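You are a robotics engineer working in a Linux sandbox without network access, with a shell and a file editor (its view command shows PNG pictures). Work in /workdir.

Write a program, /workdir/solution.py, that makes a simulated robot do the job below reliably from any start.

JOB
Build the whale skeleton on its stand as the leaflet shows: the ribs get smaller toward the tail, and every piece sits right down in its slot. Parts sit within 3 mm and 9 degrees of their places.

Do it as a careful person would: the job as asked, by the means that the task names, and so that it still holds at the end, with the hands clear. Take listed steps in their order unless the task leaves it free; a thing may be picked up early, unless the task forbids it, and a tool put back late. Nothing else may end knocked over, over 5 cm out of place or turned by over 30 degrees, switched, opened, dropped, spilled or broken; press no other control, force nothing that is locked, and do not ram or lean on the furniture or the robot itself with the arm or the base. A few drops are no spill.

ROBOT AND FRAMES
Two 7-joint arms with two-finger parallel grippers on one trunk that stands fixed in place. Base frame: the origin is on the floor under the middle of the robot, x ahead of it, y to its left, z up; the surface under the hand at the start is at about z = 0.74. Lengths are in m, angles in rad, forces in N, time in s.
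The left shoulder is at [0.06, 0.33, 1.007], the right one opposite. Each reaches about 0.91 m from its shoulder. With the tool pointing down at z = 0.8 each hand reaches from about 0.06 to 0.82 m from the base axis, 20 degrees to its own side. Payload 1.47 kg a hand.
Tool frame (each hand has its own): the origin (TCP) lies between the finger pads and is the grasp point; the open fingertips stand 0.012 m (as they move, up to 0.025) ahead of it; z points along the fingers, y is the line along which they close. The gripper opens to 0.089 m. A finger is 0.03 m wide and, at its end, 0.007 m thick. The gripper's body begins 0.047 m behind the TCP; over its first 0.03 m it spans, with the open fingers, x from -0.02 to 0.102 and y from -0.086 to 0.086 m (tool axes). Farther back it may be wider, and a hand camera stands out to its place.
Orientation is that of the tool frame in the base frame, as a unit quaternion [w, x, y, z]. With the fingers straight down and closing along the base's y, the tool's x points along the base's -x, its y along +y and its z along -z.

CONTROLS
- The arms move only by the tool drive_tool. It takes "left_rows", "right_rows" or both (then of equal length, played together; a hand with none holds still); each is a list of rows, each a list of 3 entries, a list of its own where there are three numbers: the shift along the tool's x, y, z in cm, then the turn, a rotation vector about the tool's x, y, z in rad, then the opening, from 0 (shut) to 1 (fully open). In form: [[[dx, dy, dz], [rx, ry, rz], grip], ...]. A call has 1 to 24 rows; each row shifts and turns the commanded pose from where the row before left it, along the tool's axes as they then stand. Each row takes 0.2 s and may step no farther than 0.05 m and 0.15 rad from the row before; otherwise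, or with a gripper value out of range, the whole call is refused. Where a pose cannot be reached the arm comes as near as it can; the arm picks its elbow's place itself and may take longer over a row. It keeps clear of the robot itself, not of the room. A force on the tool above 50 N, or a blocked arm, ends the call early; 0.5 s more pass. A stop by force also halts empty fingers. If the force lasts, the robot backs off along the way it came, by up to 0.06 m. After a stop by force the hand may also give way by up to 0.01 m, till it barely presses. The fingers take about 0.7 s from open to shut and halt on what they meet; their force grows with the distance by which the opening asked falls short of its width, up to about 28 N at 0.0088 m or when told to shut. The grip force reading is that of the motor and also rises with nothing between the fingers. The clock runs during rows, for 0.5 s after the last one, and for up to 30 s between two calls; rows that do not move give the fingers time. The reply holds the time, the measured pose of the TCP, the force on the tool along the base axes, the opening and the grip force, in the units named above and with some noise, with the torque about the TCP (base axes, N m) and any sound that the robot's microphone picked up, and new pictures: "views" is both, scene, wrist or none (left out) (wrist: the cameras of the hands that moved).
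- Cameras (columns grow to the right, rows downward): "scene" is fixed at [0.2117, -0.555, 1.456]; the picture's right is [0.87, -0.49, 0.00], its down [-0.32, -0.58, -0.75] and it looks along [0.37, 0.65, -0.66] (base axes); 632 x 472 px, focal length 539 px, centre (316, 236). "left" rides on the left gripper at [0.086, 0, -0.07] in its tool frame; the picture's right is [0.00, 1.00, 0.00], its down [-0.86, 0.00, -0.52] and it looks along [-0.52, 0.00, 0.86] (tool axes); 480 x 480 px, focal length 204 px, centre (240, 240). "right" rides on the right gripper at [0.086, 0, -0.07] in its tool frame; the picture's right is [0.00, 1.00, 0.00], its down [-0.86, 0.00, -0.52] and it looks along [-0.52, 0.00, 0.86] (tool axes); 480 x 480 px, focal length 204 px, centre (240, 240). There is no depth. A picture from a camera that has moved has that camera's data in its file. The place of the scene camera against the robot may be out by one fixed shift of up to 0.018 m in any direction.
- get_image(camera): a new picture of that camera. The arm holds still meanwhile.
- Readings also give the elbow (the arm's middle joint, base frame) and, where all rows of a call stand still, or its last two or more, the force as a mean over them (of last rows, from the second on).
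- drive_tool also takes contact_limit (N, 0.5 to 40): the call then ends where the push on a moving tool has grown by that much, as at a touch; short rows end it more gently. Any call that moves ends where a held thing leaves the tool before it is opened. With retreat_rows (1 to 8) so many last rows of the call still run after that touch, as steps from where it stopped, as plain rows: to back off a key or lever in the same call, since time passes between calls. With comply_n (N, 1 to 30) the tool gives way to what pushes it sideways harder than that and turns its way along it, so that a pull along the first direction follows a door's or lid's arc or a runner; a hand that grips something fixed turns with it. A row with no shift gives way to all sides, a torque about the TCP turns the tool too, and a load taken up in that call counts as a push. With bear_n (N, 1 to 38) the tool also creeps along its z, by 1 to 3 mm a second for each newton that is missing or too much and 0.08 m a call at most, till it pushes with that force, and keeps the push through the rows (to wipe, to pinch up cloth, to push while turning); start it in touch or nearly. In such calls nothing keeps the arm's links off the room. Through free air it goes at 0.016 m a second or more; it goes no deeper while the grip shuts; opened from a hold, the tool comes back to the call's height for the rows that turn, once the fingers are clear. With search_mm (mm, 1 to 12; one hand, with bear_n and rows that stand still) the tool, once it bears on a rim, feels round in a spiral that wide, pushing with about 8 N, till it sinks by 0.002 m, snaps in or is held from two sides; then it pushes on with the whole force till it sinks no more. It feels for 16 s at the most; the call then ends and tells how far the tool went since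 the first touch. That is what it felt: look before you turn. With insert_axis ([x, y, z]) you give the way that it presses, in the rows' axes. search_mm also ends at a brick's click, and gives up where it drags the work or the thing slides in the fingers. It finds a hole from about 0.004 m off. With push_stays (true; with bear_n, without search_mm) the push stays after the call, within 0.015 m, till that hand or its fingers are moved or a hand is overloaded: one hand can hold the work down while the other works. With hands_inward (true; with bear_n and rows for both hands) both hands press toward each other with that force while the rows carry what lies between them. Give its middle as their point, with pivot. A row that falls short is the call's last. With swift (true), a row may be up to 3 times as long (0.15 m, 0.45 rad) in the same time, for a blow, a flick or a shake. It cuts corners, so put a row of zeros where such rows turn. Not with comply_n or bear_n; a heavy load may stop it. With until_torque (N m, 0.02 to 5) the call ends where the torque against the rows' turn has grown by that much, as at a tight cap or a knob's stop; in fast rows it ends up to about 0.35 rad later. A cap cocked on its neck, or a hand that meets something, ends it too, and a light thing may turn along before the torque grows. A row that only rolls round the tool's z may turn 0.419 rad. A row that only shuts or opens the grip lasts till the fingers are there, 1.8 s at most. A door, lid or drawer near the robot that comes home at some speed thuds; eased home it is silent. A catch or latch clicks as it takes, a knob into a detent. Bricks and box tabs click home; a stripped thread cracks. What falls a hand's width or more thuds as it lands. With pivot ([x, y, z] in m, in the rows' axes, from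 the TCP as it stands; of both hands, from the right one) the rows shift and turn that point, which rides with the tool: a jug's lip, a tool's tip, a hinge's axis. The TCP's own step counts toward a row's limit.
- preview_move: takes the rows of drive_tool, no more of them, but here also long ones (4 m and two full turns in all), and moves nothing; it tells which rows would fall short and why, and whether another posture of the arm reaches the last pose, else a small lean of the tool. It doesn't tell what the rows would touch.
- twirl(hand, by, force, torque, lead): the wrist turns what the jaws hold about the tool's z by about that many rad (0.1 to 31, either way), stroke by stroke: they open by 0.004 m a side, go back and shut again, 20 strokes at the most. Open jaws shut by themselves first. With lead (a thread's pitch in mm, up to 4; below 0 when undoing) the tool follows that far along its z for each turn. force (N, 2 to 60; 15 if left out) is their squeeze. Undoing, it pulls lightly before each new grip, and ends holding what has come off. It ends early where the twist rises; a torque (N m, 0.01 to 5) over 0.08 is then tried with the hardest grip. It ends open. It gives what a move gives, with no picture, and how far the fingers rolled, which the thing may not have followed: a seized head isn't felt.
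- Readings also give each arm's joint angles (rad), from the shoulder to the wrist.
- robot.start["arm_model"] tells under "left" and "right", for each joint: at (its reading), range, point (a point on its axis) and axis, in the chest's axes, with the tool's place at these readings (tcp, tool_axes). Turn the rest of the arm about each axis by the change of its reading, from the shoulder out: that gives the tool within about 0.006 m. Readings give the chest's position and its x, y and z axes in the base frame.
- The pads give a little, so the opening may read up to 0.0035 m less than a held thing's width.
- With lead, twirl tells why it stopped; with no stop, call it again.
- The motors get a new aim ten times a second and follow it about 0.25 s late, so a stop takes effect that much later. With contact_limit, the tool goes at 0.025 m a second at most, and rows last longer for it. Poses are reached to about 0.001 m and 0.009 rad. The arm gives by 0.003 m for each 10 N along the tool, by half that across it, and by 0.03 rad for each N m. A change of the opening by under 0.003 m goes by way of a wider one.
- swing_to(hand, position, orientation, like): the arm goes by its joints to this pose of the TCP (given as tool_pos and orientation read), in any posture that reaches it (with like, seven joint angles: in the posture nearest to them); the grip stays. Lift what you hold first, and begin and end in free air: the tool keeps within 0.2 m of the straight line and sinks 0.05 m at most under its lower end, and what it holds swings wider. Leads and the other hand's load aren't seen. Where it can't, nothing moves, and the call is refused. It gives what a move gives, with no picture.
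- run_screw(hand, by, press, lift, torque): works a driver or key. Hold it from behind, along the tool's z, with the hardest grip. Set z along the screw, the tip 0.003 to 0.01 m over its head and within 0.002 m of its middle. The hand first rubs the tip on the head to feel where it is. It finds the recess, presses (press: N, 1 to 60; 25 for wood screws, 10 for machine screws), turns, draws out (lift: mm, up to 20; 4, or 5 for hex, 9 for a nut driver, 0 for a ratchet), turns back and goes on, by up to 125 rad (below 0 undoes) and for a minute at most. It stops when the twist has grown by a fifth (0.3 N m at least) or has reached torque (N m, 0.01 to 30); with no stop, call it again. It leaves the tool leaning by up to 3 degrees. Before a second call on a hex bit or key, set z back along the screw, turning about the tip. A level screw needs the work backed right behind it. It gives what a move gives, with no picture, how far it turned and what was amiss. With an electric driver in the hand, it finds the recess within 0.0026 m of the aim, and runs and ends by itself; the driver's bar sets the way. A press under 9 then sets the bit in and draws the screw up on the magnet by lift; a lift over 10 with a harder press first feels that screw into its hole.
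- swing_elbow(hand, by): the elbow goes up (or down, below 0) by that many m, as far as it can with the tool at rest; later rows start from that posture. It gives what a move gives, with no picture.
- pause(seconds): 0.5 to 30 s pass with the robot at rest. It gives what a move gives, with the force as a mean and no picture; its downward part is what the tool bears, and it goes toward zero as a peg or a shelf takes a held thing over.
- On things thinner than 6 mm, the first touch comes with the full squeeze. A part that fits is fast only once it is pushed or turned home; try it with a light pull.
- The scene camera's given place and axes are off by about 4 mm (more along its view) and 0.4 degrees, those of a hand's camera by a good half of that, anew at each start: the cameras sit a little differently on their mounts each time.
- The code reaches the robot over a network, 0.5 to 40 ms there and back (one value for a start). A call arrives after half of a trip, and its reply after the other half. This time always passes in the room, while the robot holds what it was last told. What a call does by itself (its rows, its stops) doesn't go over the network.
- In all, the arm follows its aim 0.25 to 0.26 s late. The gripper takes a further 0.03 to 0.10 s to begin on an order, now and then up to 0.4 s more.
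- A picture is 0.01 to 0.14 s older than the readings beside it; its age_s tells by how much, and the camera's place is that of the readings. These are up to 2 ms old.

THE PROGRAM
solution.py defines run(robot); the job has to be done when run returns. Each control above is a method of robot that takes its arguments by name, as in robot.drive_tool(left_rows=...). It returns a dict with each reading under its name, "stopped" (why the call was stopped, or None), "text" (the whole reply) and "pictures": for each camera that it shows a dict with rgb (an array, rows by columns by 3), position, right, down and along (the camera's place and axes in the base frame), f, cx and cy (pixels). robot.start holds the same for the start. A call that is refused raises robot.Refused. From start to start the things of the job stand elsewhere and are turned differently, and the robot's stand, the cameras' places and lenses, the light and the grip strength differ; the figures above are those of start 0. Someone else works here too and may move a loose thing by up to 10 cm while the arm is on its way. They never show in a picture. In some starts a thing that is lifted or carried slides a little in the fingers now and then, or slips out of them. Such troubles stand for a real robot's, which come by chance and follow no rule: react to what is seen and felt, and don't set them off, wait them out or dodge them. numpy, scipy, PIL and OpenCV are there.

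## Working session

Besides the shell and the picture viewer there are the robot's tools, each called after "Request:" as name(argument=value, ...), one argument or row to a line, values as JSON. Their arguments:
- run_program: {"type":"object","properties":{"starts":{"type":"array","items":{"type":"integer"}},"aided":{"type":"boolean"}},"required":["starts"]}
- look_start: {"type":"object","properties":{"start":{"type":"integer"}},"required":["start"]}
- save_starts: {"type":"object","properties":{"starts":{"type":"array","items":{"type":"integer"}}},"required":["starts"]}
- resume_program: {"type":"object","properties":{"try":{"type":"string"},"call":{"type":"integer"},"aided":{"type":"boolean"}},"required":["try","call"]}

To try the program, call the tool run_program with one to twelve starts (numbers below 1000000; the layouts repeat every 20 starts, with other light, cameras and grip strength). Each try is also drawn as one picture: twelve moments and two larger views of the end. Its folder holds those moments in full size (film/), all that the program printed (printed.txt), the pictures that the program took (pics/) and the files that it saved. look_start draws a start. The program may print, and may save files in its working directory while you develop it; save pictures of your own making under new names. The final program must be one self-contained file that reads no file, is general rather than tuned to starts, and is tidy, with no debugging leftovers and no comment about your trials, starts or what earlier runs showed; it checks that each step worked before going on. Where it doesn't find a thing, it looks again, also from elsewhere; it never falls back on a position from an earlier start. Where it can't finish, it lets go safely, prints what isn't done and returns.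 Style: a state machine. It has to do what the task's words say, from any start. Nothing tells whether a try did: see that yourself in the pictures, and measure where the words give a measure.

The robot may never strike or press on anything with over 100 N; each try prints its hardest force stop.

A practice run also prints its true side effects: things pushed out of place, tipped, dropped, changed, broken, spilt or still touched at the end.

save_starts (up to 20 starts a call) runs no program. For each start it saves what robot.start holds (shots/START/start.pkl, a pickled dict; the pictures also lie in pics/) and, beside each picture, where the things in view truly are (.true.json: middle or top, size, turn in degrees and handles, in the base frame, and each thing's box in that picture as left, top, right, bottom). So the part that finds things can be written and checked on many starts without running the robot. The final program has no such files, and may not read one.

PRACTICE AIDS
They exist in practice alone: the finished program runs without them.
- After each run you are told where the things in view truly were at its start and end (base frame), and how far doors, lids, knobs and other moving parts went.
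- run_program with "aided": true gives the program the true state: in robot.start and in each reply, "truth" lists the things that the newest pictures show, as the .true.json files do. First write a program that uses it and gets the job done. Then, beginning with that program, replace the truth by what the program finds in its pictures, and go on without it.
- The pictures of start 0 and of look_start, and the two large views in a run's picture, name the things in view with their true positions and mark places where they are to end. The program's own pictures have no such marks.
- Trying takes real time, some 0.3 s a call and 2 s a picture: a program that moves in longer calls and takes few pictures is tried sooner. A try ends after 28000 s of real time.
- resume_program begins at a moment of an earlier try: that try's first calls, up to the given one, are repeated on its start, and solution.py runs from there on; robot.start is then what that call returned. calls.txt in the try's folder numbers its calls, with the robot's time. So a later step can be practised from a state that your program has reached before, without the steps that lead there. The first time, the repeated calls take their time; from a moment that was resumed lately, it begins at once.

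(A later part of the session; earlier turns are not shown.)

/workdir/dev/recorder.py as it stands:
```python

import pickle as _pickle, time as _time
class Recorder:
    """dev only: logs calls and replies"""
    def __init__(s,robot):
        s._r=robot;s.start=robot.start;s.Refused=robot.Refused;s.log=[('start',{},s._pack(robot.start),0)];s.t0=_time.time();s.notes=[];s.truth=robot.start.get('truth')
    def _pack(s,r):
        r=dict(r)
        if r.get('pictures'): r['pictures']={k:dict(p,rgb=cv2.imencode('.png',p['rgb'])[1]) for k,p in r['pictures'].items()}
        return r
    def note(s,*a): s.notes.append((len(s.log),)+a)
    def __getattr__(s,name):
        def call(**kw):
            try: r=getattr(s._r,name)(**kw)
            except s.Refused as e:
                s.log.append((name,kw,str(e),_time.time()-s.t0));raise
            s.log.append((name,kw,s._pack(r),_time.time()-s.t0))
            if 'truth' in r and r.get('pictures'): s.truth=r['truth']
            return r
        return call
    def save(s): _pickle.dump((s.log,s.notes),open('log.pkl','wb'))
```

```bash
cd /workdir && ls && wc -l src/* && cat build.sh && ls dev tmp | head -100
```

```text
build.sh
dev
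pics
runs
shots
solution.py
src
start0
tmp
    16 src/a_head.py
    68 src/b_geom.py
   278 src/c_kit.py
    51 src/d_hand.py
   183 src/e_arm.py
   364 src/f_plan.py
   122 src/g_view.py
   194 src/h_fit.py
   213 src/i_find.py
    80 src/j_scene.py
   500 src/k_machine.py
     3 src/z_run.py
  2072 total
#!/bin/bash
# build.sh final | dev [extra files]
cd /workdir
if [ "$1" = final ]; then cat src/[a-z]_*.py > solution.py; else shift; cat src/[a-y]_*.py dev/recorder.py dev/hooks.py "$@" > solution.py; fi
python3 -c "compile(open('solution.py').read(),'s','exec')" && wc -l solution.py
dev:
blind.py
drops.py
exp1.py
exp2.py
fallen.py
hooks.py
kin0.py
layout.py
lib0.py
load.py
mkresume.py
mock.py
recorder.py
replay.py
stats.py
t_err.py
t_plan.py

tmp:
a.png
a1.py
a2.py
a3.py
a4.py
a5.py
a6.py
a7.py
a8.py
a9.py
b.png
b1.pkl
b1.py
c.png
ed1.py
ed2.py
ed3.py
ed4.py
errs.pkl
exp_fix.py
exp_flat.py
exp_jaw.py
exp_leg.py
exp_pinch.py
fit0.py
g1.py
g2.py
good_024.py
k.py
k1.py
m1.txt
mem.py
norelay.py
o1.txt
o2.txt
pv.py
r1.py
r2.py
r3.py
r4.py
resume.py
s1.png
s2.png
sc0.png
sc12.png
sc18.png
sc6.png
src_014
src_028
src_bak1
surv.py
surv.txt
t1.py
t2.py
t3.py
t4.py
t5.py
t6.py
t7.py
u.py
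v1.py
v10.py
v11.py
v2.py
v3.py
v4.py
v5.py
v6.py
v7.py
v8.py
v9.py
w1.py
w2.py
w2a.txt
w2b.txt
w3.py
w4.py
x1.py
x10.py
x2.py
```

```bash
cd /workdir && cat src/a_head.py src/b_geom.py src/c_kit.py
```

```text
"""Builds the whale skeleton on its stand.

Lengths are in mm, angles in degrees unless a name says otherwise, and poses are 4 x 4 matrices.
"""
import collections
import contextlib
import copy
import functools
import itertools

import cv2
import numpy as np
from scipy import ndimage
from scipy.spatial import cKDTree
from scipy.spatial.transform import Rotation


# ---------------------------------------------------------------- poses

UP = np.array([0.0, 0.0, 1.0])


def frame(origin=(0, 0, 0), axes=np.eye(3)):
    pose = np.eye(4)
    pose[:3, :3] = axes
    pose[:3, 3] = origin
    return pose


def shift(x=0.0, y=0.0, z=0.0):
    return frame((x, y, z))


def turn(axis, degrees):
    return frame(axes=Rotation.from_euler(axis, degrees, degrees=True).as_matrix())


def invert(pose):
    return np.linalg.inv(pose)


def transform(pose, points):
    return points @ pose[:3, :3].T + pose[:3, 3]


def unit(vectors):
    return vectors / np.maximum(np.linalg.norm(vectors, axis=-1, keepdims=True), 1e-12)


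def nudged(pose, step):
    """The pose shifted by step[:3] and turned by step[3:] (rad) along its own axes."""
    return pose @ frame(step[:3], Rotation.from_rotvec(step[3:]).as_matrix())


def offset(start, end):
    """The step that nudges start to end."""
    relative = invert(start) @ end
    return np.r_[relative[:3, 3], Rotation.from_matrix(relative[:3, :3]).as_rotvec()]


def apart(start, end):
    """Distance and angle between two poses."""
    step = offset(start, end)
    return np.linalg.norm(step[:3]), np.degrees(np.linalg.norm(step[3:]))


def raised(pose, height):
    return shift(z=height) @ pose


def subdivide(poses, length, angle):
    """The poses after the first, with more in between so that no step exceeds length or angle."""
    steps = []
    for start, end in zip(poses, poses[1:]):
        distance, degrees = apart(start, end)
        count = max(1, int(np.ceil(max(distance / length, degrees / angle) - 1e-6)))
        steps += [nudged(start, offset(start, end) * k / count) for k in range(1, count + 1)]
    return steps


def pointing_down(position, yaw):
    """A tool pose with the fingers down and the camera toward the compass angle yaw."""
    return frame(position) @ turn('z', yaw) @ turn('x', 180)


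# ---------------------------------------------------------------- the kit

BASE_HEIGHT = 22.0
RAIL_HEIGHT = 10.0
LEG_PLACE = 63.0   # from the middle of the base
LEG_HEIGHT = 91.0  # from the top of the base to where the spine rests
FLUKE_PLACE, SKULL_PLACE, JAW_PLACE = -164.0, 143.0, 148.0  # their posts, along the spine


def cross2(a, b):
    return a[..., 0] * b[..., 1] - a[..., 1] * b[..., 0]


def mirrored(half):
    return half + [(-x, y) for x, y in half[::-1] if x]


def rectangle(half_x, half_y, y=0.0, x=0.0):
    return [(x - half_x, y - half_y), (x + half_x, y - half_y), (x + half_x, y + half_y), (x - half_x, y + half_y)]


class Plate:
    """An outline in the x-y plane, with holes, drawn out along z."""

    def __init__(self, loops, bottom=-2.5, top=2.5):
        self.bottom, self.top = bottom, top
        loops = [np.array(loop, float) for loop in loops]
        loops = [loop if (cross2(loop, np.roll(loop, -1, 0)).sum() > 0) == (k == 0) else loop[::-1]
                 for k, loop in enumerate(loops)]
        self.loops = loops
        self.starts = np.vstack(loops)
        self.ends = np.vstack([np.roll(loop, -1, 0) for loop in loops])
        self.before = np.vstack([np.roll(loop, 1, 0) for loop in loops])

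    def edges(self):
        """Start and end of each edge, and the outward normals of the two faces that meet there."""
        def at(points, z):
            return np.c_[points, np.full(len(points), z)]

        side = np.cross(unit(at(self.ends - self.starts, 0)), UP)
        previous = np.cross(unit(at(self.starts - self.before, 0)), UP)
        up = np.tile(UP, (len(side), 1))
        return np.hstack([
            [at(self.starts, self.top), at(self.ends, self.top), up, side],
            [at(self.starts, self.bottom), at(self.ends, self.bottom), -up, side],
            [at(self.starts, self.bottom), at(self.starts, self.top), side, previous]])

    def covers(self, points):
        """Whether x-y points lie on the plate."""
        start, along = self.starts, self.ends - self.starts
        x, y = points[:, :1], points[:, 1:2]
        straddles = (start[:, 1] > y) != (self.ends[:, 1] > y)
        ahead = (along[:, 0] * (y - start[:, 1]) - (x - start[:, 0]) * along[:, 1]) * along[:, 1] > 0
        return (straddles & ahead).sum(axis=1) % 2 == 1

    def blocks(self, points, eye):
        """Whether the plate lies between the points and the eye."""
        sight = eye - points
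        sight[:, 2] = np.where(np.abs(sight[:, 2]) < 1e-6, 1e-6, sight[:, 2])
        enter, leave = np.sort((np.array([[self.bottom], [self.top]]) - points[:, 2]) / sight[:, 2], axis=0)
        enter, leave = np.maximum(enter, 0.4 / np.linalg.norm(sight, axis=1)), np.minimum(leave, 1)
        first = points[:, :2] + enter[:, None] * sight[:, :2]
        run = (leave - enter)[:, None] * sight[:, :2]
        near = ((leave > enter) & (np.minimum(first, first + run) < self.starts.max(axis=0)).all(axis=1)
                & (np.maximum(first, first + run) > self.starts.min(axis=0)).all(axis=1))
        first, run, along = first[near], run[near][:, None], self.ends - self.starts
        to_edge = self.starts - first[:, None]
        divisor = cross2(run, along) + 1e-12
        on_run, on_edge = cross2(to_edge, along) / divisor, cross2(to_edge, run) / divisor
        crosses = ((on_run > 0) & (on_run < 1) & (on_edge >= 0) & (on_edge <= 1)).any(axis=1)
        near[near] = crosses | self.covers(first)
        return near

    def rim(self, spacing):
        """Points along the outline, and the outward normals there."""
        along = self.ends - self.starts
        counts = np.ceil(np.linalg.norm(along, axis=1) / spacing).astype(int)
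        edge = np.repeat(np.arange(len(along)), counts)
        share = np.concatenate([np.arange(count) / count for count in counts])
        return self.starts[edge] + share[:, None] * along[edge], unit(along[edge, ::-1] * [1, -1])

    def inside(self, spacing):
        low, high = self.starts.min(axis=0) + spacing / 2, self.starts.max(axis=0)
        grid = np.mgrid[low[0]:high[0]:spacing, low[1]:high[1]:spacing].reshape(2, -1).T
        return grid[self.covers(grid)]

    def surface(self):
        outline = np.vstack([self.rim(3.0)[0], self.inside(5.0)])
        return np.vstack([np.c_[outline, np.full(len(outline), z)] for z in (self.bottom, self.top)])


class Hold:
    """Two opposite faces to pinch: a rectangle in the x-z plane of a frame whose y is the closing line.

    The frame's z is the way that the fingers best come from; aside is the best place for the
    rectangle's middle along the pads, toward the camera.
    """

    def __init__(self, middle, closing, approach, width, half_size, aside=0.0, cost=0.0):
        closing, approach = unit(np.array(closing, float)), np.array(approach, float)
        self.frame = frame(middle, np.array([np.cross(closing, approach), closing, approach]).T)
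        self.width, self.aside, self.cost = width, aside, cost
        x, z = half_size
        self.patch = np.mgrid[0.5 - x:x, 0:1, 0.5 - z:z].reshape(3, -1).T


def edge_holds(middle, closing, width, half_length, **options):
    """The holds on two opposite edges of a sheet, one from each face."""
    return [Hold((*middle, 0), (*closing, 0), (0, 0, z), width, (half_length, 2.5), **options) for z in (1, -1)]


def both_sides(middle, closing, width, half_length):
    """Edge holds with their mirror images."""
    return [hold for side in (1, -1)
            for hold in edge_holds(np.multiply(middle, (side, 1)), np.multiply(closing, (side, 1)), width, half_length)]


class Kind:
    """One shape of piece. All are cut from 5 mm sheet; z is across the sheet.

    Rough holds only serve to move a fallen piece. The ledges are the heights over its seat at which
    a piece can catch on its way in.
    """

    def __init__(self, name, plates, holds=(), rough_holds=(), ledges=(), reversible=True, colour='wood'):
        self.name, self.plates, self.ledges, self.colour = name, plates, ledges, colour
        self.holds, self.rough_holds = holds, rough_holds
        self.depth = max(ledges, default=0)
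        self.twins = [np.eye(4), turn('y', 180)] if reversible else [np.eye(4)]
        self.edges = np.hstack([plate.edges() for plate in plates])
        self.surface = np.vstack([plate.surface() for plate in plates])
        self.middle = np.append(plates[0].inside(1.0).mean(axis=0), 0)
        self.radius = np.linalg.norm(self.surface - self.middle, axis=1).max()


def cross_piece(name, wing, tab, wing_holds):
    """A piece that straddles the spine; its origin is the top of its notch."""
    half = [(2.8, 0), (2.8, -11.5), (4, -14), (9, -14)] + wing + [(6, 9), (6, tab - 4), (3, tab)]
    hold = Hold((0, (tab + 7) / 2, 0), (1, 0, 0), (0, -1, 0), 12, (2.5, (tab - 15) / 2), aside=8)
    lengthwise = edge_holds((0, (tab - 14) / 2), (0, 1), tab + 14, 9)
    return Kind(name, [Plate([mirrored(half)])], [hold], lengthwise + wing_holds, (24, 14, 10))


def rib(name, bow):
    x, y = max(bow)
    return cross_piece(name, bow, 30, edge_holds((0, y), (1, 0), 2 * x, 6, cost=0.5)
                       + both_sides(np.mean(bow[3:7], axis=0), (1, -0.22), 6, 5))


def notch_place(number):
    """Where the floor of one of the spine's notches is, counted from the head."""
    along = 90 - 18 * number
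    return along, back_height(along) - 10


def back_height(along):
    return 29.8 - 14 * (along / 126) ** 2


def post(along, half_length, foot, top):
    return [(along + dx, y) for dx, y in mirrored([(half_length, foot), (half_length, top - 1.8), (half_length - 1.8, top)])]


def spine_outline():
    """x runs toward the head from midway between the legs, y up from the underside."""
    outline = [(-185.5, -1), (-185.5, -7.4), (-175.3, -15), (-125, -15), (-72, 0)]
    for x in (-LEG_PLACE, LEG_PLACE):
        outline += [(x + dx, y) for dx, y in mirrored([(4, 0), (2.8, 2.4), (2.8, 8)])[::-1]]
    outline += [(72.5, 0), (120, -15), (175, -15), (194.5, -5.5), (194.5, -1)]
    jaw_post = post(JAW_PLACE, 25, -1, 11)
    outline += jaw_post[:3] + post(SKULL_PLACE, 10, 11, 23) + jaw_post[3:]
    outline += [(106, -1), (101, back_height(101))]
    for number in range(13):
        x, floor = notch_place(number)
        front, rear = back_height(x + 4), back_height(x - 4)
        outline += [(x + 4, front), (x + 2.8, front - 2.4), (x + 2.8, floor),
                    (x - 2.8, floor), (x - 2.8, rear - 2.4), (x - 4, rear)]
    outline += [(-135, back_height(-135)), (-142.3, -1)]
    return outline + post(FLUKE_PLACE, 8, -1, 8)


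BASE = Kind('base', [Plate([rectangle(50, 140), rectangle(12.3, 2.8, LEG_PLACE), rectangle(12.3, 2.8, -LEG_PLACE)],
                           -BASE_HEIGHT, 0)], colour='stained')
LEG = Kind('leg', [Plate([mirrored([(10.8, -12), (12, -10.8), (12, 0), (20, 0), (20, 4), (10, 37), (10, 103),
                                    (4, 103), (2.8, 100.6), (2.8, 91)])])],
           [Hold((0, 87, 0), (0, 0, 1), (0, -1, 0), 5, (10, 14)),
            Hold((0, 87, 0), (1, 0, 0), (0, -1, 0), 20, (2.5, 14), cost=1)],
           edge_holds((0, 55), (1, 0), 20, 6) + edge_holds((0, 2), (1, 0), 40, 4, cost=0.5), (12,), colour='black')
SPINE = Kind('spine', [Plate([spine_outline()])],
             [Hold((x, 15, 0), (0, 0, 1), (0, -1, 0), 5, (16, 11), cost=abs(x - 6) / 40) for x in (6, -24, 36)]
             + [Hold((JAW_PLACE, 4.5, 0), (1, 0, 0), (0, -1, 0), 50, (2.5, 5), cost=2)],
             edge_holds((0, 15), (0, 1), 29.8, 8) + both_sides((36, 14.5), (0, 1), 29, 8), (20, 12, 8), reversible=False)
LARGE_RIB = rib('large rib', [(10.3, -0.4), (18.9, -0.9), (28.4, -14), (31, -37), (24.8, -66), (31, -66),
                              (37, -37.3), (34.1, -11.6), (22.1, 5), (8, 6)])
MEDIUM_RIB = rib('medium rib', [(10.2, -0.4), (15.2, -0.8), (22.8, -9.3), (25, -27), (20, -50), (26, -50),
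                                (31, -27.3), (28.5, -6.8), (18.3, 5), (8, 6)])
SMALL_RIB = rib('small rib', [(10.2, -0.4), (11.6, -1), (17.4, -5.4), (19, -17), (15.2, -34), (21.3, -34),
                              (25, -17.5), (23, -1.3), (14.8, 5.1), (8, 6)])
FLIPPERS = cross_piece('flipper piece', [(9.7, -7.2), (22, -10), (36, -30), (60, -50), (74, -50), (50, -16), (26, 2), (8, 5.6)],
                       26, both_sides((43, -23), (0.735, 0.678), 19.8, 6))
WIDE_BONE = cross_piece('wide tail bone', [(9.8, -6.2), (22, -4), (22, 1), (9.8, 3.1)], 32, edge_holds((0, -1.5), (1, 0), 44, 2.5))
NARROW_BONE = cross_piece('narrow tail bone', [(9.8, -5), (12, -4), (12, 1), (10.6, 1.4)], 24, edge_holds((0, -1.5), (1, 0), 24, 2.5))
FLUKE = Kind('fluke', [Plate([mirrored([(8, 18), (24, 8), (43, -12), (50, -28), (28, -20), (8, -20), (0, -14)]),
                              rectangle(2.8, 8.3)])],
             both_sides((14.4, -4.8), (0.6, 0.8), 32, 2.5), edge_holds((0, -1), (0, 1), 38, 11), (9,))
JAW_WINDOW = [(8, 44), (17, 30), (22, 6), (21, -22), (8, -22)]
JAW = Kind('jaw', [Plate([mirrored([(0, 62), (11, 56), (22, 36), (28, 8), (28, -18), (21, -34)]),
                          rectangle(2.8, 25.3), JAW_WINDOW, [(-x, y) for x, y in JAW_WINDOW]])],
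           edge_holds((0, -5), (1, 0), 56, 13, aside=-4),
           edge_holds((0, 0), (1, 0), 16, 12) + both_sides((24.6, -4), (1, 0), 6.8, 11), (24, 12))
SKULL = Kind('skull', [Plate([mirrored([(0, 62), (7, 56), (16, 26), (19, 0), (27, -6), (27, -20), (12, -30)]),
                              rectangle(2.8, 10.3)]),
                       Plate([mirrored([(0, 28), (10, 14), (16, -12), (10, -28)]), rectangle(2.8, 10.3)], 2.5, 7.5)],
             edge_holds((0, -13), (1, 0), 54, 7), edge_holds((0, 14), (1, 0), 38, 8), (12,), reversible=False)
FLAT_KINDS = (FLUKE, JAW, SKULL)
RAILS_UNDER = {FLUKE: [rectangle(3, 12, -6, x) for x in (-20, 20)], JAW: [rectangle(18, 3, y) for y in (-14, 36)],
               SKULL: [rectangle(18, 3, y) for y in (-12, 38)]}

# The base's frame has its origin in the middle of the top, with y toward the whale's head.
ACROSS = turn('x', 90)
ALONG = turn('z', 90) @ ACROSS


class Step:
    """A piece to set: its kind, and its seat in the base's frame."""

    def __init__(self, name, kind, seat):
        self.name, self.kind, self.seat = name, kind, seat
        self.on_spine = kind not in (LEG, SPINE)
        # 1 at the head and -1 at the tail where a push tips the spine over a leg, else 0
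        self.overhang = np.sign(seat[1, 3]) * (self.on_spine and abs(seat[1, 3]) > LEG_PLACE)


def leaflet_steps():
    spine = shift(z=LEG_HEIGHT - 8)

    def in_notch(kind, number):
        return Step(f'{kind.name} in notch {number + 1}', kind, spine @ shift(0, *notch_place(number)) @ ACROSS)

    def on_post(kind, along, height):
        return Step(kind.name, kind, spine @ shift(0, along, height + 2.5))

    ribs = [LARGE_RIB] * 3 + [MEDIUM_RIB] * 2 + [SMALL_RIB] * 2
    bones = [WIDE_BONE] * 3 + [NARROW_BONE] * 2
    return ([Step('front leg', LEG, shift(y=LEG_PLACE) @ ACROSS), Step('rear leg', LEG, shift(y=-LEG_PLACE) @ ACROSS),
             Step('spine', SPINE, spine @ ALONG)]
            + [in_notch(kind, number) for number, kind in enumerate(ribs, 1)] + [in_notch(FLIPPERS, 0)]
            + [in_notch(kind, number) for number, kind in enumerate(bones, 8)]
            + [on_post(FLUKE, FLUKE_PLACE, -1), on_post(JAW, JAW_PLACE, -1), on_post(SKULL, SKULL_PLACE, 11)])


class Piece:
    """A thing on the mat, with its pose in the robot's frame as last seen."""

    def __init__(self, kind, pose):
        self.kind, self.pose = kind, pose
        self.step = None  # the step whose seat it sits in

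    @property
    def middle(self):
        return transform(self.pose, self.kind.middle)

    @property
    def surface(self):
        return transform(self.pose, self.kind.surface)


def rails_of(piece):
    """The two rails that a piece lies on or stands between."""
    if piece.kind in FLAT_KINDS:
        heights = sorted(-np.sign(piece.pose[2, 2]) * np.array([3.0, 2.5 + RAIL_HEIGHT]))
        plates = [Plate([outline], *heights) for outline in RAILS_UNDER[piece.kind]]
    else:
        low, high = piece.kind.surface.min(axis=0), piece.kind.surface.max(axis=0)
        strip = [rectangle(max(-low[0], high[0]) + 30, RAIL_HEIGHT / 2, low[1] + RAIL_HEIGHT / 2)]
        plates = [Plate(strip, 3, 9), Plate(strip, -9, -3)]
    return Piece(Kind('rails', plates, colour='mat'), piece.pose)
```

```bash
cd /workdir && cat src/d_hand.py src/e_arm.py
```

```text
# ---------------------------------------------------------------- the hand's shape

CAMERA = frame((86, 0, -70), np.array([(0, 1, 0), (-0.8557, 0, -0.5174), (-0.5174, 0, 0.8557)]).T)
PAD_HALF_WIDTH = 16.0


def fingertip(opening):
    """How far the fingertips stand ahead of the tool's origin."""
    return -25.2 + np.sqrt(50 ** 2 - (opening / 2 - 11) ** 2)


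def hand_boxes(inner, outer=None):
    """Low and high corners of boxes round the hand, as the fingers move between two openings."""
    outer = inner if outer is None else outer
    tip = fingertip(np.clip(22, inner, outer))
    near, far = inner / 2, outer / 2
    finger = [(-12.5, near, -17, 12.5, far + 7, tip), (-15, near, -17, 15, far + 7, tip - 1.2),
              (-16, near, -17, 16, far + 7, tip - 3), (-9, near, -17, 9, far + 13, tip - 9),
              (-15, near, -30, 15, far + 24, -17), (-15, near, -45, 15, min(far + 38, 86), -30),
              (-15, near, -85, 15, min(far + 50, 86), -45)]
    other = [(x0, -y1, z0, x1, -y0, z1) for x0, y0, z0, x1, y1, z1 in finger]
    body = [(-39, -57, -190, 39, 57, -41), (-58, -18, -115, -33, 18, -72), (33, -17, -130, 106, 17, -63),
            (-70, -70, -300, 70, 70, -190)]
    return np.array(finger + other + body, float).reshape(-1, 2, 3)


def box_corners(boxes):
    picks = np.array(list(itertools.product((0, 1), repeat=3)))
    return boxes[:, picks, np.arange(3)]


def lowest_point(tool, boxes):
    return transform(tool, box_corners(boxes))[..., 2].min()


def free_advance(tool, boxes, points, margin):
    """How far, up to 28, the hand can go on along its z before it comes within margin of a point."""
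    local = transform(invert(tool), points)
    x, y, z = local.T
    local = local[(np.abs(y) < 90) & np.where(np.abs(x) < 20, z < 56, (z < -10) & (np.abs(x) < 110))][:, None]
    within = ((local[..., :2] > boxes[:, 0, :2] - margin) & (local[..., :2] < boxes[:, 1, :2] + margin)).all(axis=2)
    within &= local[..., 2] > boxes[:, 0, 2]
    return (local[..., 2] - boxes[:, 1, 2] - margin)[within].min(initial=28.0)


def hand_touches(tool, boxes, points, margin):
    local = transform(invert(tool), points)
    local = local[(np.abs(local[:, :2]) < 110 + margin).all(axis=1) & (local[:, 2] < 26 + margin)][:, None]
    return ((local > boxes[:, 0] - margin) & (local < boxes[:, 1] + margin)).all(axis=2).any()


# ---------------------------------------------------------------- arms

class Chain:
    """The kinematics of one arm, for many postures at once."""

    ELBOW_STRAIGHT = 0.47  # rad; the controller stretches the arm no farther
    JOINT_MARGIN = 0.08

    def __init__(self, start, side):
        model = start['arm_model'][side]
        self.chest = frame(np.array(start['chest position']) * 1000, np.array(start['chest axes']).T)
        self.rest = np.array(model['at'])
        self.points = np.array(model['point']) * 1000
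        self.axes = unit(np.array(model['axis']))
        self.tool = frame(np.array(model['tcp']) * 1000, np.array(model['tool_axes']).T)
        self.low, self.high = (np.array(model['range']) + [self.JOINT_MARGIN, -self.JOINT_MARGIN]).T
        self.low[3] = self.ELBOW_STRAIGHT
        self.shoulder = transform(self.chest, self.points[0])

    def forward(self, postures):
        """Tool poses, and a point and the direction of each joint's axis."""
        count = len(postures)
        link = np.tile(self.chest, (count, 1, 1))
        points, axes = np.empty((2, count, 7, 3))
        for k, (point, axis) in enumerate(zip(self.points, self.axes)):
            points[:, k] = link[:, :3, :3] @ point + link[:, :3, 3]
            axes[:, k] = link[:, :3, :3] @ axis
            angle = (postures[:, k] - self.rest[k])[:, None, None]
            cross = np.cross(np.eye(3), axis)
            joint = np.tile(np.eye(4), (count, 1, 1))
            joint[:, :3, :3] += np.sin(angle) * cross + (1 - np.cos(angle)) * (cross @ cross)
            joint[:, :3, 3] = point - joint[:, :3, :3] @ point
            link = link @ joint
        return link @ self.tool, points, axes

    def solve(self, poses):
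        """Elbow-up postures for the poses, and which of them are reached."""
        poses = np.asarray(poses)
        wrist = poses[:, :3, 3] - 200 * poses[:, :3, 2] - self.shoulder
        postures = np.tile([0, 0.3, 0, 1.7, 0, 1.1, 0], (len(poses), 1))
        postures[:, 0] = np.arctan2(wrist[:, 1], wrist[:, 0]) * np.sign(self.axes[0, 2])
        for count in range(30):
            tool, points, axes = self.forward(postures)
            twist = Rotation.from_matrix(poses[:, :3, :3] @ tool[:, :3, :3].swapaxes(1, 2)).as_rotvec()
            if count == 0:
                postures[:, 6] = np.sum(twist * axes[:, 6], axis=1)
                continue
            error = np.c_[(poses[:, :3, 3] - tool[:, :3, 3]) / 300, twist, -0.05 * postures[:, 2] * (count < 24)]
            if count > 8 and np.abs(error[:, :6]).max() < 2e-4:
                break
            jacobian = np.zeros((len(poses), 7, 7))
            jacobian[:, :3] = np.cross(axes, tool[:, None, :3, 3] - points).swapaxes(1, 2) / 300
            jacobian[:, 3:6] = axes.swapaxes(1, 2)
            jacobian[:, 6, 2] = 0.05
            normal = jacobian.swapaxes(1, 2) @ jacobian + 2e-4 * np.eye(7)
            step = np.linalg.solve(normal, jacobian.swapaxes(1, 2) @ error[..., None])[..., 0]
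            postures += step / np.maximum(1, np.abs(step).max(axis=1, keepdims=True) / 0.4)
            postures[:, 6] = (postures[:, 6] + np.pi) % (2 * np.pi) - np.pi
            postures[:, :6] = np.clip(postures[:, :6], self.low[:6], self.high[:6])
        reached = (np.abs(error[:, :6]).max(axis=1) < 2e-3) & (np.abs(postures[:, 6]) < self.high[6])
        return postures, reached

    def can_follow(self, poses):
        """Whether the arm goes through all poses without a change of posture."""
        postures, reached = self.solve(poses)
        return reached.all() and np.abs(np.diff(postures, axis=0)).max(initial=0) < 1.0


class Setback(Exception):
    """A step did not work; the machine goes on in the state named."""

    def __init__(self, state, reason):
        super().__init__(reason)
        self.state = state


class Blocked(Setback):
    def __init__(self, reason):
        super().__init__('blocked', reason)


class Arm:
    """One arm with its gripper and camera."""

    FULL_OPENING = 89.0
    MAX_ROWS = 24

    def __init__(self, robot, side):
        self.robot, self.side = robot, side
        self.sign = 1 if side == 'left' else -1
        self.chain = Chain(robot.start, side)
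        self.home = pointing_down((350, self.sign * 530, 1060), 0)
        self.mount = np.zeros(7)  # the camera's shift, turn and change of focal length
        self.mat_tone = None      # how the camera shows the mat
        self.grasp = None         # how it holds a piece
        self.read(robot.start)
        self.aim = self.pose
        self.opening = self.FULL_OPENING

    def read(self, reply):
        w, x, y, z = reply[self.side + '_orientation']
        axes = Rotation.from_quat([x, y, z, w]).as_matrix()
        self.pose = frame(np.array(reply[self.side + '_tool_pos']) * 1000, axes)
        self.width = reply[self.side + '_gripper_width'] * 1000
        self.posture = np.array(reply[self.side + '_joint angles'])

    def look(self):
        return View(self, self.robot.get_image(camera=self.side)['pictures'][self.side])

    def drive(self, poses, **options):
        """One call with a row for each pose. Tells whether it ended at a touch."""
        steps = [offset(start, end) for start, end in zip([self.aim] + poses, poses)]
        rows = [[(step[:3] / 10).tolist(), step[3:].tolist(), self.opening / self.FULL_OPENING] for step in steps]
        reply = self.robot.drive_tool(**{self.side + '_rows': rows}, **options)
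        self.read(reply)
        stopped = reply['stopped'] or ''
        short = 'out of reach' in reply['text'] or max(apart(poses[-1], self.pose)) > 6 and 'bear_n' not in options
        if stopped:
            line = [self.aim] + subdivide([self.aim] + poses, 0.3, 0.5)
            self.aim = min(line, key=lambda pose: sum(apart(pose, self.pose)))
        else:
            self.aim = poses[-1]
        if max(apart(self.aim, self.pose)) > 3 and (stopped or short):
            self.aim = self.pose
        if self.grasp and ('left the tool' in stopped or self.width < self.grasp.width - 4):
            raise Setback('dropped', 'the piece left the fingers')
        if 'as much as was asked' in stopped:
            return True
        if stopped or short:
            raise Blocked(stopped or 'the arm fell short')
        return False

    def follow(self, poses, step=25, **options):
        """Goes through the poses in straight lines, by at most step a row. Tells whether it ended at a touch."""
        rows = subdivide([self.aim] + list(poses) + [poses[-1]], step, 7.5)
        return any(self.drive(rows[first:first + self.MAX_ROWS], **options) for first in range(0, len(rows), self.MAX_ROWS))

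    def steer(self, goal, point=(0, 0, 0), step=2, **options):
        """A short move that brings a point of the tool's frame to where it is at the goal.

        Most of the arm's present error outlasts a short move, and all of its slant; both are allowed for.
        """
        error = (self.pose - self.aim)[:3] @ np.append(point, 0.8)
        return self.follow([frame(-error) @ goal], step, **options)

    def settle(self, goal, point, step=3, **options):
        """Steers until the point is right over or under its place. Tells whether it ended at a touch."""
        for _ in range(4):
            touched = self.steer(goal, point, step, **options)
            if touched or np.linalg.norm((transform(self.pose, point) - transform(goal, point))[:2]) < 0.8:
                break
        return touched

    def slide(self, way):
        """A short, slow move sideways, bearing lightly on what lies under the hand."""
        self.follow([frame(way) @ self.aim], 0.5, bear_n=2, insert_axis=(-self.aim[2, :3]).tolist())
        self.aim = raised(self.aim, self.pose[2, 3] - self.aim[2, 3])

    def raise_elbow(self):
        with contextlib.suppress(self.robot.Refused):
            self.read(self.robot.swing_elbow(hand=self.side, by=0.3))

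    def set_opening(self, opening):
        self.opening = float(np.clip(opening, 0, self.FULL_OPENING))
        self.drive([self.aim])

    def swing(self, pose):
        """Goes by the joints to the elbow-up posture for the pose. Tells whether the controller found a way."""
        x, y, z, w = Rotation.from_matrix(pose[:3, :3]).as_quat()
        posture = self.chain.solve([pose])[0][0]
        try:
            reply = self.robot.swing_to(hand=self.side, position=(pose[:3, 3] / 1000).tolist(),
                                        orientation=[w, x, y, z], like=posture.tolist())
        except self.robot.Refused:
            return False
        self.read(reply)
        if reply['stopped'] or max(apart(pose, self.pose)) > 8:
            self.aim = self.pose
            raise Blocked(reply['stopped'] or 'the swing fell short')
        self.aim = pose
        return True
```

```bash
cd /workdir && cat src/f_plan.py
```

```text
# ---------------------------------------------------------------- room to move

MARGIN = 9.0  # round a hand on its way, and round what it holds


class Space:
    """What the hands must keep clear of: points on things, a floor over the mat, and whatever stands round the mat."""

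    def __init__(self, mat, points, floor):
        self.mat, self.points, self.floor = mat, points, floor
        self.top = max(floor, points[:, 2].max())
        self.tree = cKDTree(points)
        self.open_side = unit(transform(invert(mat.pose), np.zeros(3))[:2])

    def strays(self, points):
        """Whether a point leaves a funnel that opens upward from the mat, except toward the robot."""
        local = transform(invert(self.mat.pose), points)
        beyond = np.abs(local[:, :2]) - self.mat.half_size - 50 - 0.45 * local[:, 2:]
        return ((beyond > 0) & (np.sign(local[:, :2]) * self.open_side < 0.7)).any()

    def fits(self, tool, boxes, margin, held=None):
        """Whether there is room for the hand, and for the points of what it holds."""
        corners = transform(tool, box_corners(boxes).reshape(-1, 3))
        if corners[:, 2].min() < self.floor + margin or self.strays(corners):
            return False
        if held is not None:
            points, gap = transform(tool, held), max(margin, 3)
            if points[:, 2].min() < self.floor + gap or self.tree.query(points, distance_upper_bound=gap)[0].min() < gap:
                return False
        return not hand_touches(tool, boxes, self.points, margin)

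    def lets_rise(self, start, way, boxes, held=None):
        """Whether a way up from a tight place is free; the farther it leaves the plumb line, the more room it needs."""
        return all(self.fits(pose, boxes, min(MARGIN, 1 + np.linalg.norm((pose - start)[:2, 3]) / 2), held) for pose in way)

    def free_advance(self, tool, boxes, margin):
        to_floor = (lowest_point(tool, boxes) - self.floor - 0.8) / max(-tool[2, 2], 0.05)
        return min(to_floor, free_advance(tool, boxes, self.points, margin))


def lean(tool):
    return np.degrees(np.arccos(np.clip(-tool[2, 2], -1, 1)))


def lean_and_yaw(tool):
    """Splits a tool's orientation into a yaw about the vertical and a lean (rotation vector) after it."""
    leaning = unit(np.cross(-UP, tool[:3, 2])) * np.radians(lean(tool))
    upright = Rotation.from_rotvec(-leaning).as_matrix() @ tool[:3, :3]
    return leaning, np.degrees(np.arctan2(upright[1, 0], upright[0, 0]))


def crossing(start, end, long_way):
    """Poses on the straight line between two, with the yaw going the short or the long way round."""
    (first_lean, first_yaw), (last_lean, last_yaw) = lean_and_yaw(start), lean_and_yaw(end)
    swing = (last_yaw - first_yaw + 180) % 360 - 180
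    swing -= long_way * np.copysign(360, swing)
    line = end[:3, 3] - start[:3, 3]
    count = 2 + int(max(np.linalg.norm(line) / 20, abs(swing) / 7, np.linalg.norm(last_lean - first_lean) / 0.1))
    return [frame(start[:3, 3] + share * line,
                  Rotation.from_rotvec(first_lean + share * (last_lean - first_lean)).as_matrix())
            @ pointing_down((0, 0, 0), first_yaw + share * swing) for share in np.linspace(0, 1, count)]


def drawn_up(chain, pose, rise, inward):
    """The pose raised, and drawn toward the shoulder so that the arm still reaches it."""
    toward_shoulder = unit((chain.shoulder - pose[:3, 3]) * (1 - UP))
    return frame(rise * UP + inward * min(1, rise / 60) * toward_shoulder) @ pose


def find_route(space, chain, start, end, boxes, held=None):
    """The lowest free way from start to end, as up, across and down; None if there is none."""
    def is_free(poses):
        return all(space.fits(pose, boxes, MARGIN, held) for pose in poses)

    for inward, extra in itertools.product((0, 45, 100), (0, 15, 30, 50, 75, 105, 140, 180)):
        first, last = (drawn_up(chain, pose, max(start[2, 3], end[2, 3]) + extra - pose[2, 3], inward) for pose in (start, end))
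        up, down = subdivide([start, first], 10, 5), subdivide([end, last], 10, 5)[::-1]
        if not (is_free([first, last]) and space.lets_rise(start, up, boxes, held) and space.lets_rise(end, down, boxes, held)):
            continue
        for long_way in (False, True):
            across = crossing(first, last, long_way)
            if chain.can_follow([start] + up + across + down + [end]):
                if is_free(across):
                    return [first] * 2 * (len(up) > 1) + across + [last] * 2 * (len(down) > 1) + [end]
                break
    return None


def find_climb(space, chain, pose, boxes):
    """The lowest pose over this one from which a swing is safe; None if the way up is not free."""
    rise = space.top + 60 - lowest_point(pose, boxes)
    if rise <= 0:
        return pose
    for inward in (0, 45, 100, 160):
        way = subdivide([pose, drawn_up(chain, pose, rise, inward)], 12, 5)
        if chain.can_follow(way) and space.lets_rise(pose, way, boxes):
            return way[-1]
    return None


def travel(space, arm, goal):
    """Brings the hand to the goal and tells whether there was a way.

    An empty hand makes long moves by a swing, which also brings a drifted elbow back up.
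    """
    def by_rows():
        route = find_route(space, arm.chain, arm.aim, goal, boxes, arm.grasp and arm.grasp.held())
        if route:
            arm.follow(route, 22 if arm.grasp else 35)
        return bool(route)

    def by_swing():
        first, last = (find_climb(space, arm.chain, pose, boxes) for pose in (arm.aim, goal))
        if first is None or last is None:
            return False
        if first is not arm.aim:
            arm.follow([first], 35)
        if not arm.swing(last):
            return False
        arm.follow([goal], 30)
        return True

    if arm.grasp:
        boxes = hand_boxes(arm.width)
        return by_rows()
    boxes = hand_boxes(*sorted((arm.width, arm.opening)))
    distance, degrees = apart(arm.aim, goal)
    gentle = distance < 300 and degrees < 50 and np.abs(arm.chain.solve([goal])[0][0] - arm.posture)[[2, 4, 6]].max() < 0.9
    if gentle and abs(arm.posture[2]) < 0.35:
        return by_rows() or by_swing()
    return by_swing() or by_rows()


# ---------------------------------------------------------------- grasps

HOVER = 50.0  # back along the fingers, before a grasp
ABOVE = 12.0  # over the first possible touch, before a piece goes in
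DROP = 2.5    # over its seat, where a piece is let go
EASE = 6.0    # how much wider than the piece the fingers open to let go


class Grasp:
    """A way to take a piece and to set it down: the tool's pose in the piece's frame, and the piece's goal."""

    def __init__(self, piece, width, opening, tool, goal, cost):
        self.piece, self.width, self.opening, self.tool, self.goal, self.cost = piece, width, opening, tool, goal, cost
        self.arm = None
        self.relay = False  # whether the goal is a place on the mat, and not the piece's seat

    @property
    def take(self):
        return self.piece.pose @ self.tool

    @property
    def put(self):
        return self.goal @ self.tool

    @property
    def origin(self):
        """The piece's origin in the tool's frame."""
        return invert(self.tool)[:3, 3]

    def held(self):
        """Points of the piece in the tool's frame."""
        return transform(invert(self.tool), self.piece.kind.surface)

    def between(self, piece, goal, extra_cost):
        """The same hold, from and to other places."""
        return Grasp(piece, self.width, self.opening, self.tool, goal, self.cost + extra_cost)

    def has_room(self, space, tool, margin):
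        return not hand_touches(tool, hand_boxes(self.width, self.opening), space.points, margin)

    def lifted(self, space):
        """The tool's pose once the piece is clear of what it rested on; None if it does not come clear."""
        poses = (raised(self.take, height) for height in range(20, 70, 8))
        return next((pose for pose in poses if space.fits(pose, hand_boxes(self.width), 3, self.held())), None)


def list_grasps(space, piece, holds, goals, rough=False):
    """All grasps by the holds that have room both where the piece is and at one of the goals.

    Rough ones are sought in finer steps and may have less under the pads.
    """
    grasps, least_area = [], 7 if rough else 14
    leans, asides = (np.arange(-90, 91, 7.5), np.arange(-20, 15, 2)) if rough else (np.arange(-90, 91, 15), np.arange(-20, 13, 4))
    overshoot = 6 if rough or piece.kind in FLAT_KINDS else 0.5
    for hold, degrees, half_turn in itertools.product(holds, leans, (0, 180)):
        turned = hold.frame @ turn('y', degrees) @ turn('z', half_turn)
        usable_goals = [goal for goal in goals if lean(goal @ turned) < 80]
        if lean(piece.pose @ turned) > 70 or not usable_goals:
            continue
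        patch = transform(invert(turned) @ hold.frame, hold.patch)
        releasing = hand_boxes(hold.width, hold.width + EASE)
        for aside, play in itertools.product(hold.aside + asides, (14, 7)):
            tool, opening = turned @ shift(-aside, 0, -fingertip(hold.width)), hold.width + play
            on_pads = np.abs(patch[:, 0] + aside) < PAD_HALF_WIDTH - 1
            if on_pads.sum() < (14 if hold in piece.kind.holds else len(patch)):
                continue
            least = max(np.sort(patch[on_pads, 2])[least_area - 1], patch[:, 2].min() + 2.5)
            closing = hand_boxes(hold.width + 1.5, opening)
            advance = min(patch[:, 2].max() + overshoot, free_advance(tool, closing[:14], piece.kind.surface, 0.1) + 1.0,
                          free_advance(tool, closing[14:], piece.kind.surface, 2.0))
            if advance > least:
                advance = min(advance, space.free_advance(piece.pose @ tool, hand_boxes(hold.width, opening), 1.5))
            for goal in usable_goals if advance > least else ():
                reach = min(advance, space.free_advance(raised(goal @ tool, DROP), releasing, 1.0))
                if reach > least:
                    cost = (hold.cost + np.log(len(patch) / np.sum(on_pads & (patch[:, 2] < reach)))
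                            + abs(aside - hold.aside) / 20 + (14 - play) / 20 + 0.05 * max(0, patch[:, 2].max() + 6 - reach)
                            + (lean(piece.pose @ tool) / 50) ** 2 + (lean(goal @ tool) / 50) ** 2)
                    grasps.append(Grasp(piece, hold.width, opening, tool @ shift(z=reach), goal, cost))
    return grasps


def choose_grasp(space, arms, grasps):
    """The best of the grasps with which one arm can fetch the piece and bring it to its goal; None if there is none."""
    options = []
    for arm in arms if grasps else ():
        stations = np.array([[grasp.take, grasp.put, grasp.take @ shift(z=-HOVER),
                              raised(grasp.put, grasp.piece.kind.depth + 25)] for grasp in grasps])
        postures, reached = arm.chain.solve(stations.reshape(-1, 4, 4))
        postures = postures.reshape(-1, 4, 7)
        across = (-arm.sign * stations[..., 1, 3]).max(axis=1)
        roll = np.abs(postures[:, 0, 6] - postures[:, 1, 6])
        strain = (0.1 * roll + 0.4 * np.maximum(0, roll - 2) + 0.3 * np.maximum(0, 1.0 - postures[..., 3]).sum(axis=1)
                  + np.maximum(0, across - 100) / 400)
        options += [(grasps[k].cost + strain[k], k, arm)
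                    for k in np.flatnonzero(reached.reshape(-1, 4).all(axis=1) & (across < 290))]
    for _, k, arm in sorted(options, key=lambda option: option[0])[:30]:
        grasp = grasps[k]
        depth, releasing = grasp.piece.kind.depth, hand_boxes(grasp.width, grasp.width + EASE)
        lifted = grasp.lifted(space)
        if (lifted is not None
                and find_climb(space, arm.chain, grasp.take @ shift(z=-HOVER), hand_boxes(grasp.opening)) is not None
                and all(space.fits(raised(grasp.put, height), releasing, 0.5) for height in np.arange(DROP, depth + 30, 8))
                and find_route(space, arm.chain, lifted, raised(grasp.put, depth + ABOVE), hand_boxes(grasp.width), grasp.held())):
            grasp.arm = arm
            return grasp
    return None


# ---------------------------------------------------------------- laying a piece aside

def tipped(pose, point, direction, wanted, limit):
    """The pose turned about a point, by at most limit, to bring a direction nearer to the one wanted."""
    angle = min(np.arccos(np.clip(unit(direction) @ unit(wanted), -1, 1)), np.radians(limit))
    return frame(point, Rotation.from_rotvec(angle * unit(np.cross(direction, wanted))).as_matrix()) @ frame(-point) @ pose


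def levelled(hold, pose):
    """A hold with its closing line as near to level as still grips, and down at the lower of its two faces."""
    square = pose @ hold.frame
    level = tipped(square, square[:3, 3], square[:3, 1], square[:3, 1] * (1 - UP), 12 + np.degrees(np.arctan(4 / hold.width)))
    slant = np.radians(apart(square, level)[1])
    other = copy.copy(hold)
    other.frame = invert(pose) @ raised(level, -hold.width / 2 * np.sin(slant))
    other.width, other.cost = hold.width * np.cos(slant) + 5 * np.sin(slant), hold.cost + 3 * slant
    return other


def list_rough_holds(piece):
    """All holds of a piece, the same with the hand more upright, and one on the faces at its highest point."""
    holds = piece.kind.holds + piece.kind.rough_holds
    top, down = piece.kind.surface[piece.surface[:, 2].argmax()], unit(-piece.pose[2, :3] * (1 - UP) + 1e-6)
    return (holds + [levelled(hold, piece.pose) for hold in holds if 0.07 < abs(piece.pose[2, :3] @ hold.frame[:3, 1]) < 0.7]
            + [Hold(top * (1 - UP) + 7 * down, UP, down, 5, (4, 6))])


def on_floor(space, pose, points):
    return raised(pose, space.floor - transform(pose, points)[:, 2].min())


def list_clearings(space, kind, attitude):
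    """Roomy poses on the mat for a piece in an attitude, with any heading; the roomier ones tend to come first."""
    resting = on_floor(space, frame(-transform(attitude, kind.middle)) @ attitude, kind.surface)
    spots = transform(space.mat.pose, RANDOM.uniform(-1, 1, (6000, 3)) * np.append(space.mat.half_size, 0)) * (1 - UP)
    poses = motions(np.c_[spots, RANDOM.uniform(0, 2 * np.pi, (len(spots), 1)) * UP]) @ resting
    rims = transform_each(poses, np.pad(kind.plates[0].rim(8)[0], ((0, 0), (0, 1))))
    to_things = cKDTree(space.points[space.points[:, 2] < space.floor + 70, :2]).query(rims[..., :2], distance_upper_bound=35)[0]
    to_edge = (space.mat.half_size - np.abs(transform(invert(space.mat.pose), rims)[..., :2])).min(axis=2)
    room = np.minimum(np.minimum(to_things, to_edge).min(axis=1), 35)
    return [poses[k] for k in np.argsort(RANDOM.uniform(0, 25, len(room)) - room) if room[k] > 6][:150]


def cheapest(grasps, count):
    """The cheapest grasps, with no more than two that point the hand the same way."""
    taken, chosen = collections.Counter(), []
    for grasp in sorted(grasps, key=lambda grasp: grasp.cost):
        way = tuple(np.round(grasp.tool[:3, :3].ravel(), 2))
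        taken[way] += 1
        chosen += [grasp] * (taken[way] < 3)
    return chosen[:count]


def handy_attitude(piece):
    """How a piece should rest for its proper grasp. An upturned skull is first stood on its nose, to fall cap up."""
    if piece.kind is SKULL and piece.pose[2, 2] < 0:
        return turn('x', -75)
    return turn('y', 180 * (piece.pose[2, 2] < 0)) if piece.kind in FLAT_KINDS else ACROSS


def list_rightings(space, piece):
    """Grasps with which the piece can be taken, and rested in its handy attitude on an empty part of the mat."""
    far_off = on_floor(space, shift(x=-2000) @ handy_attitude(piece), piece.kind.surface)
    return cheapest(list_grasps(space, piece, piece.kind.holds, [far_off], rough=True), 16)


def choose_righting(space, arms, piece):
    """A grasp that rests the piece in its handy attitude in a clearing; None if there is none."""
    grasps = list_rightings(space, piece)
    goals = list_clearings(space, piece.kind, handy_attitude(piece))[:60]
    options = [grasp.between(piece, goal, rank / 100) for grasp in grasps for rank, goal in enumerate(goals)]
    return choose_grasp(space, arms, [grasp for grasp in options if grasp.has_room(space, grasp.put, 5)])


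def choose_laying(space, arms, piece):
    """A rough grasp that lays a piece flat in a clearing from which it can be righted; None if there is none."""
    kind, normal = piece.kind, piece.pose[:3, 2] * np.copysign(1, piece.pose[2, 2])
    flat, release = (tipped(piece.pose, piece.middle, normal, UP, limit) for limit in (90, 35))
    pinches = cheapest(list_grasps(space, piece, list_rough_holds(piece), [raised(release, 300)], rough=True), 40)
    rightings = list_rightings(space, Piece(kind, on_floor(space, shift(x=-2000) @ flat, kind.surface)))
    options, places = [], 0
    for pose in list_clearings(space, kind, flat) if pinches else ():
        there = [grasp.between(Piece(kind, pose), pose, 0) for grasp in rightings]
        onward = choose_grasp(space, arms, [grasp for grasp in there if grasp.has_room(space, grasp.take, 12)])
        for pinch in pinches if onward else ():
            hand = transform(pinch.tool, box_corners(hand_boxes(pinch.width, pinch.width + EASE)).reshape(-1, 3))
            goal = on_floor(space, pose @ invert(flat) @ release, np.vstack([kind.surface, hand]))
            options.append(pinch.between(piece, goal, onward.cost / 2))
        places += bool(onward)
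        if places == 12:
            break
    return choose_grasp(space, arms, [grasp for grasp in options if grasp.has_room(space, grasp.put, 5)])


# ---------------------------------------------------------------- places to look from

CLEAR_SIGHT = np.array([-0.326, 0.0, 0.945])  # tool axes; the middle of what the fingers leave of the picture


def list_lookouts(space, arm, eye, target, pitches):
    """The best few tool poses that have the camera at eye and the target well in sight."""
    sight = unit(target - eye)
    poses = [pointing_down(eye, yaw) @ turn('y', pitch) @ shift(*-CAMERA[:3, 3])
             for yaw in range(0, 360, 15) for pitch in pitches]
    postures, reached = arm.chain.solve(poses)
    aside = np.degrees(np.arccos(np.clip([sight @ pose[:3, :3] @ CLEAR_SIGHT for pose in poses], -1, 1)))
    costs = ((aside / 15) ** 2 + (np.array([lean(pose) for pose in poses]) / 20) ** 2
             + 0.25 * np.abs(postures[:, 6] - arm.posture[6]) + np.maximum(0, np.abs(postures[:, 6]) - 2.7))
    usable = (poses[k] for k in np.argsort(costs) if reached[k] and aside[k] < 28 and arm.sign * poses[k][1, 3] > -290
              and space.fits(poses[k], hand_boxes(arm.width), 10, arm.grasp and arm.grasp.held()))
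    return itertools.islice(usable, 3)


def look_from(space, arm, eye, target, pitches=(0, -15, 15, -30, 30)):
    """A list with the view from eye, or from as near to it as the arm comes; empty if it comes nowhere near."""
    for rise, inward in ((0, 0), (0, 45), (40, 45), (0, 100)):
        nearer = eye + rise * UP + inward * unit((arm.chain.shoulder - eye) * (1 - UP))
        if any(travel(space, arm, pose) for pose in list_lookouts(space, arm, nearer, target, pitches)):
            return [arm.look()]
    return []
```

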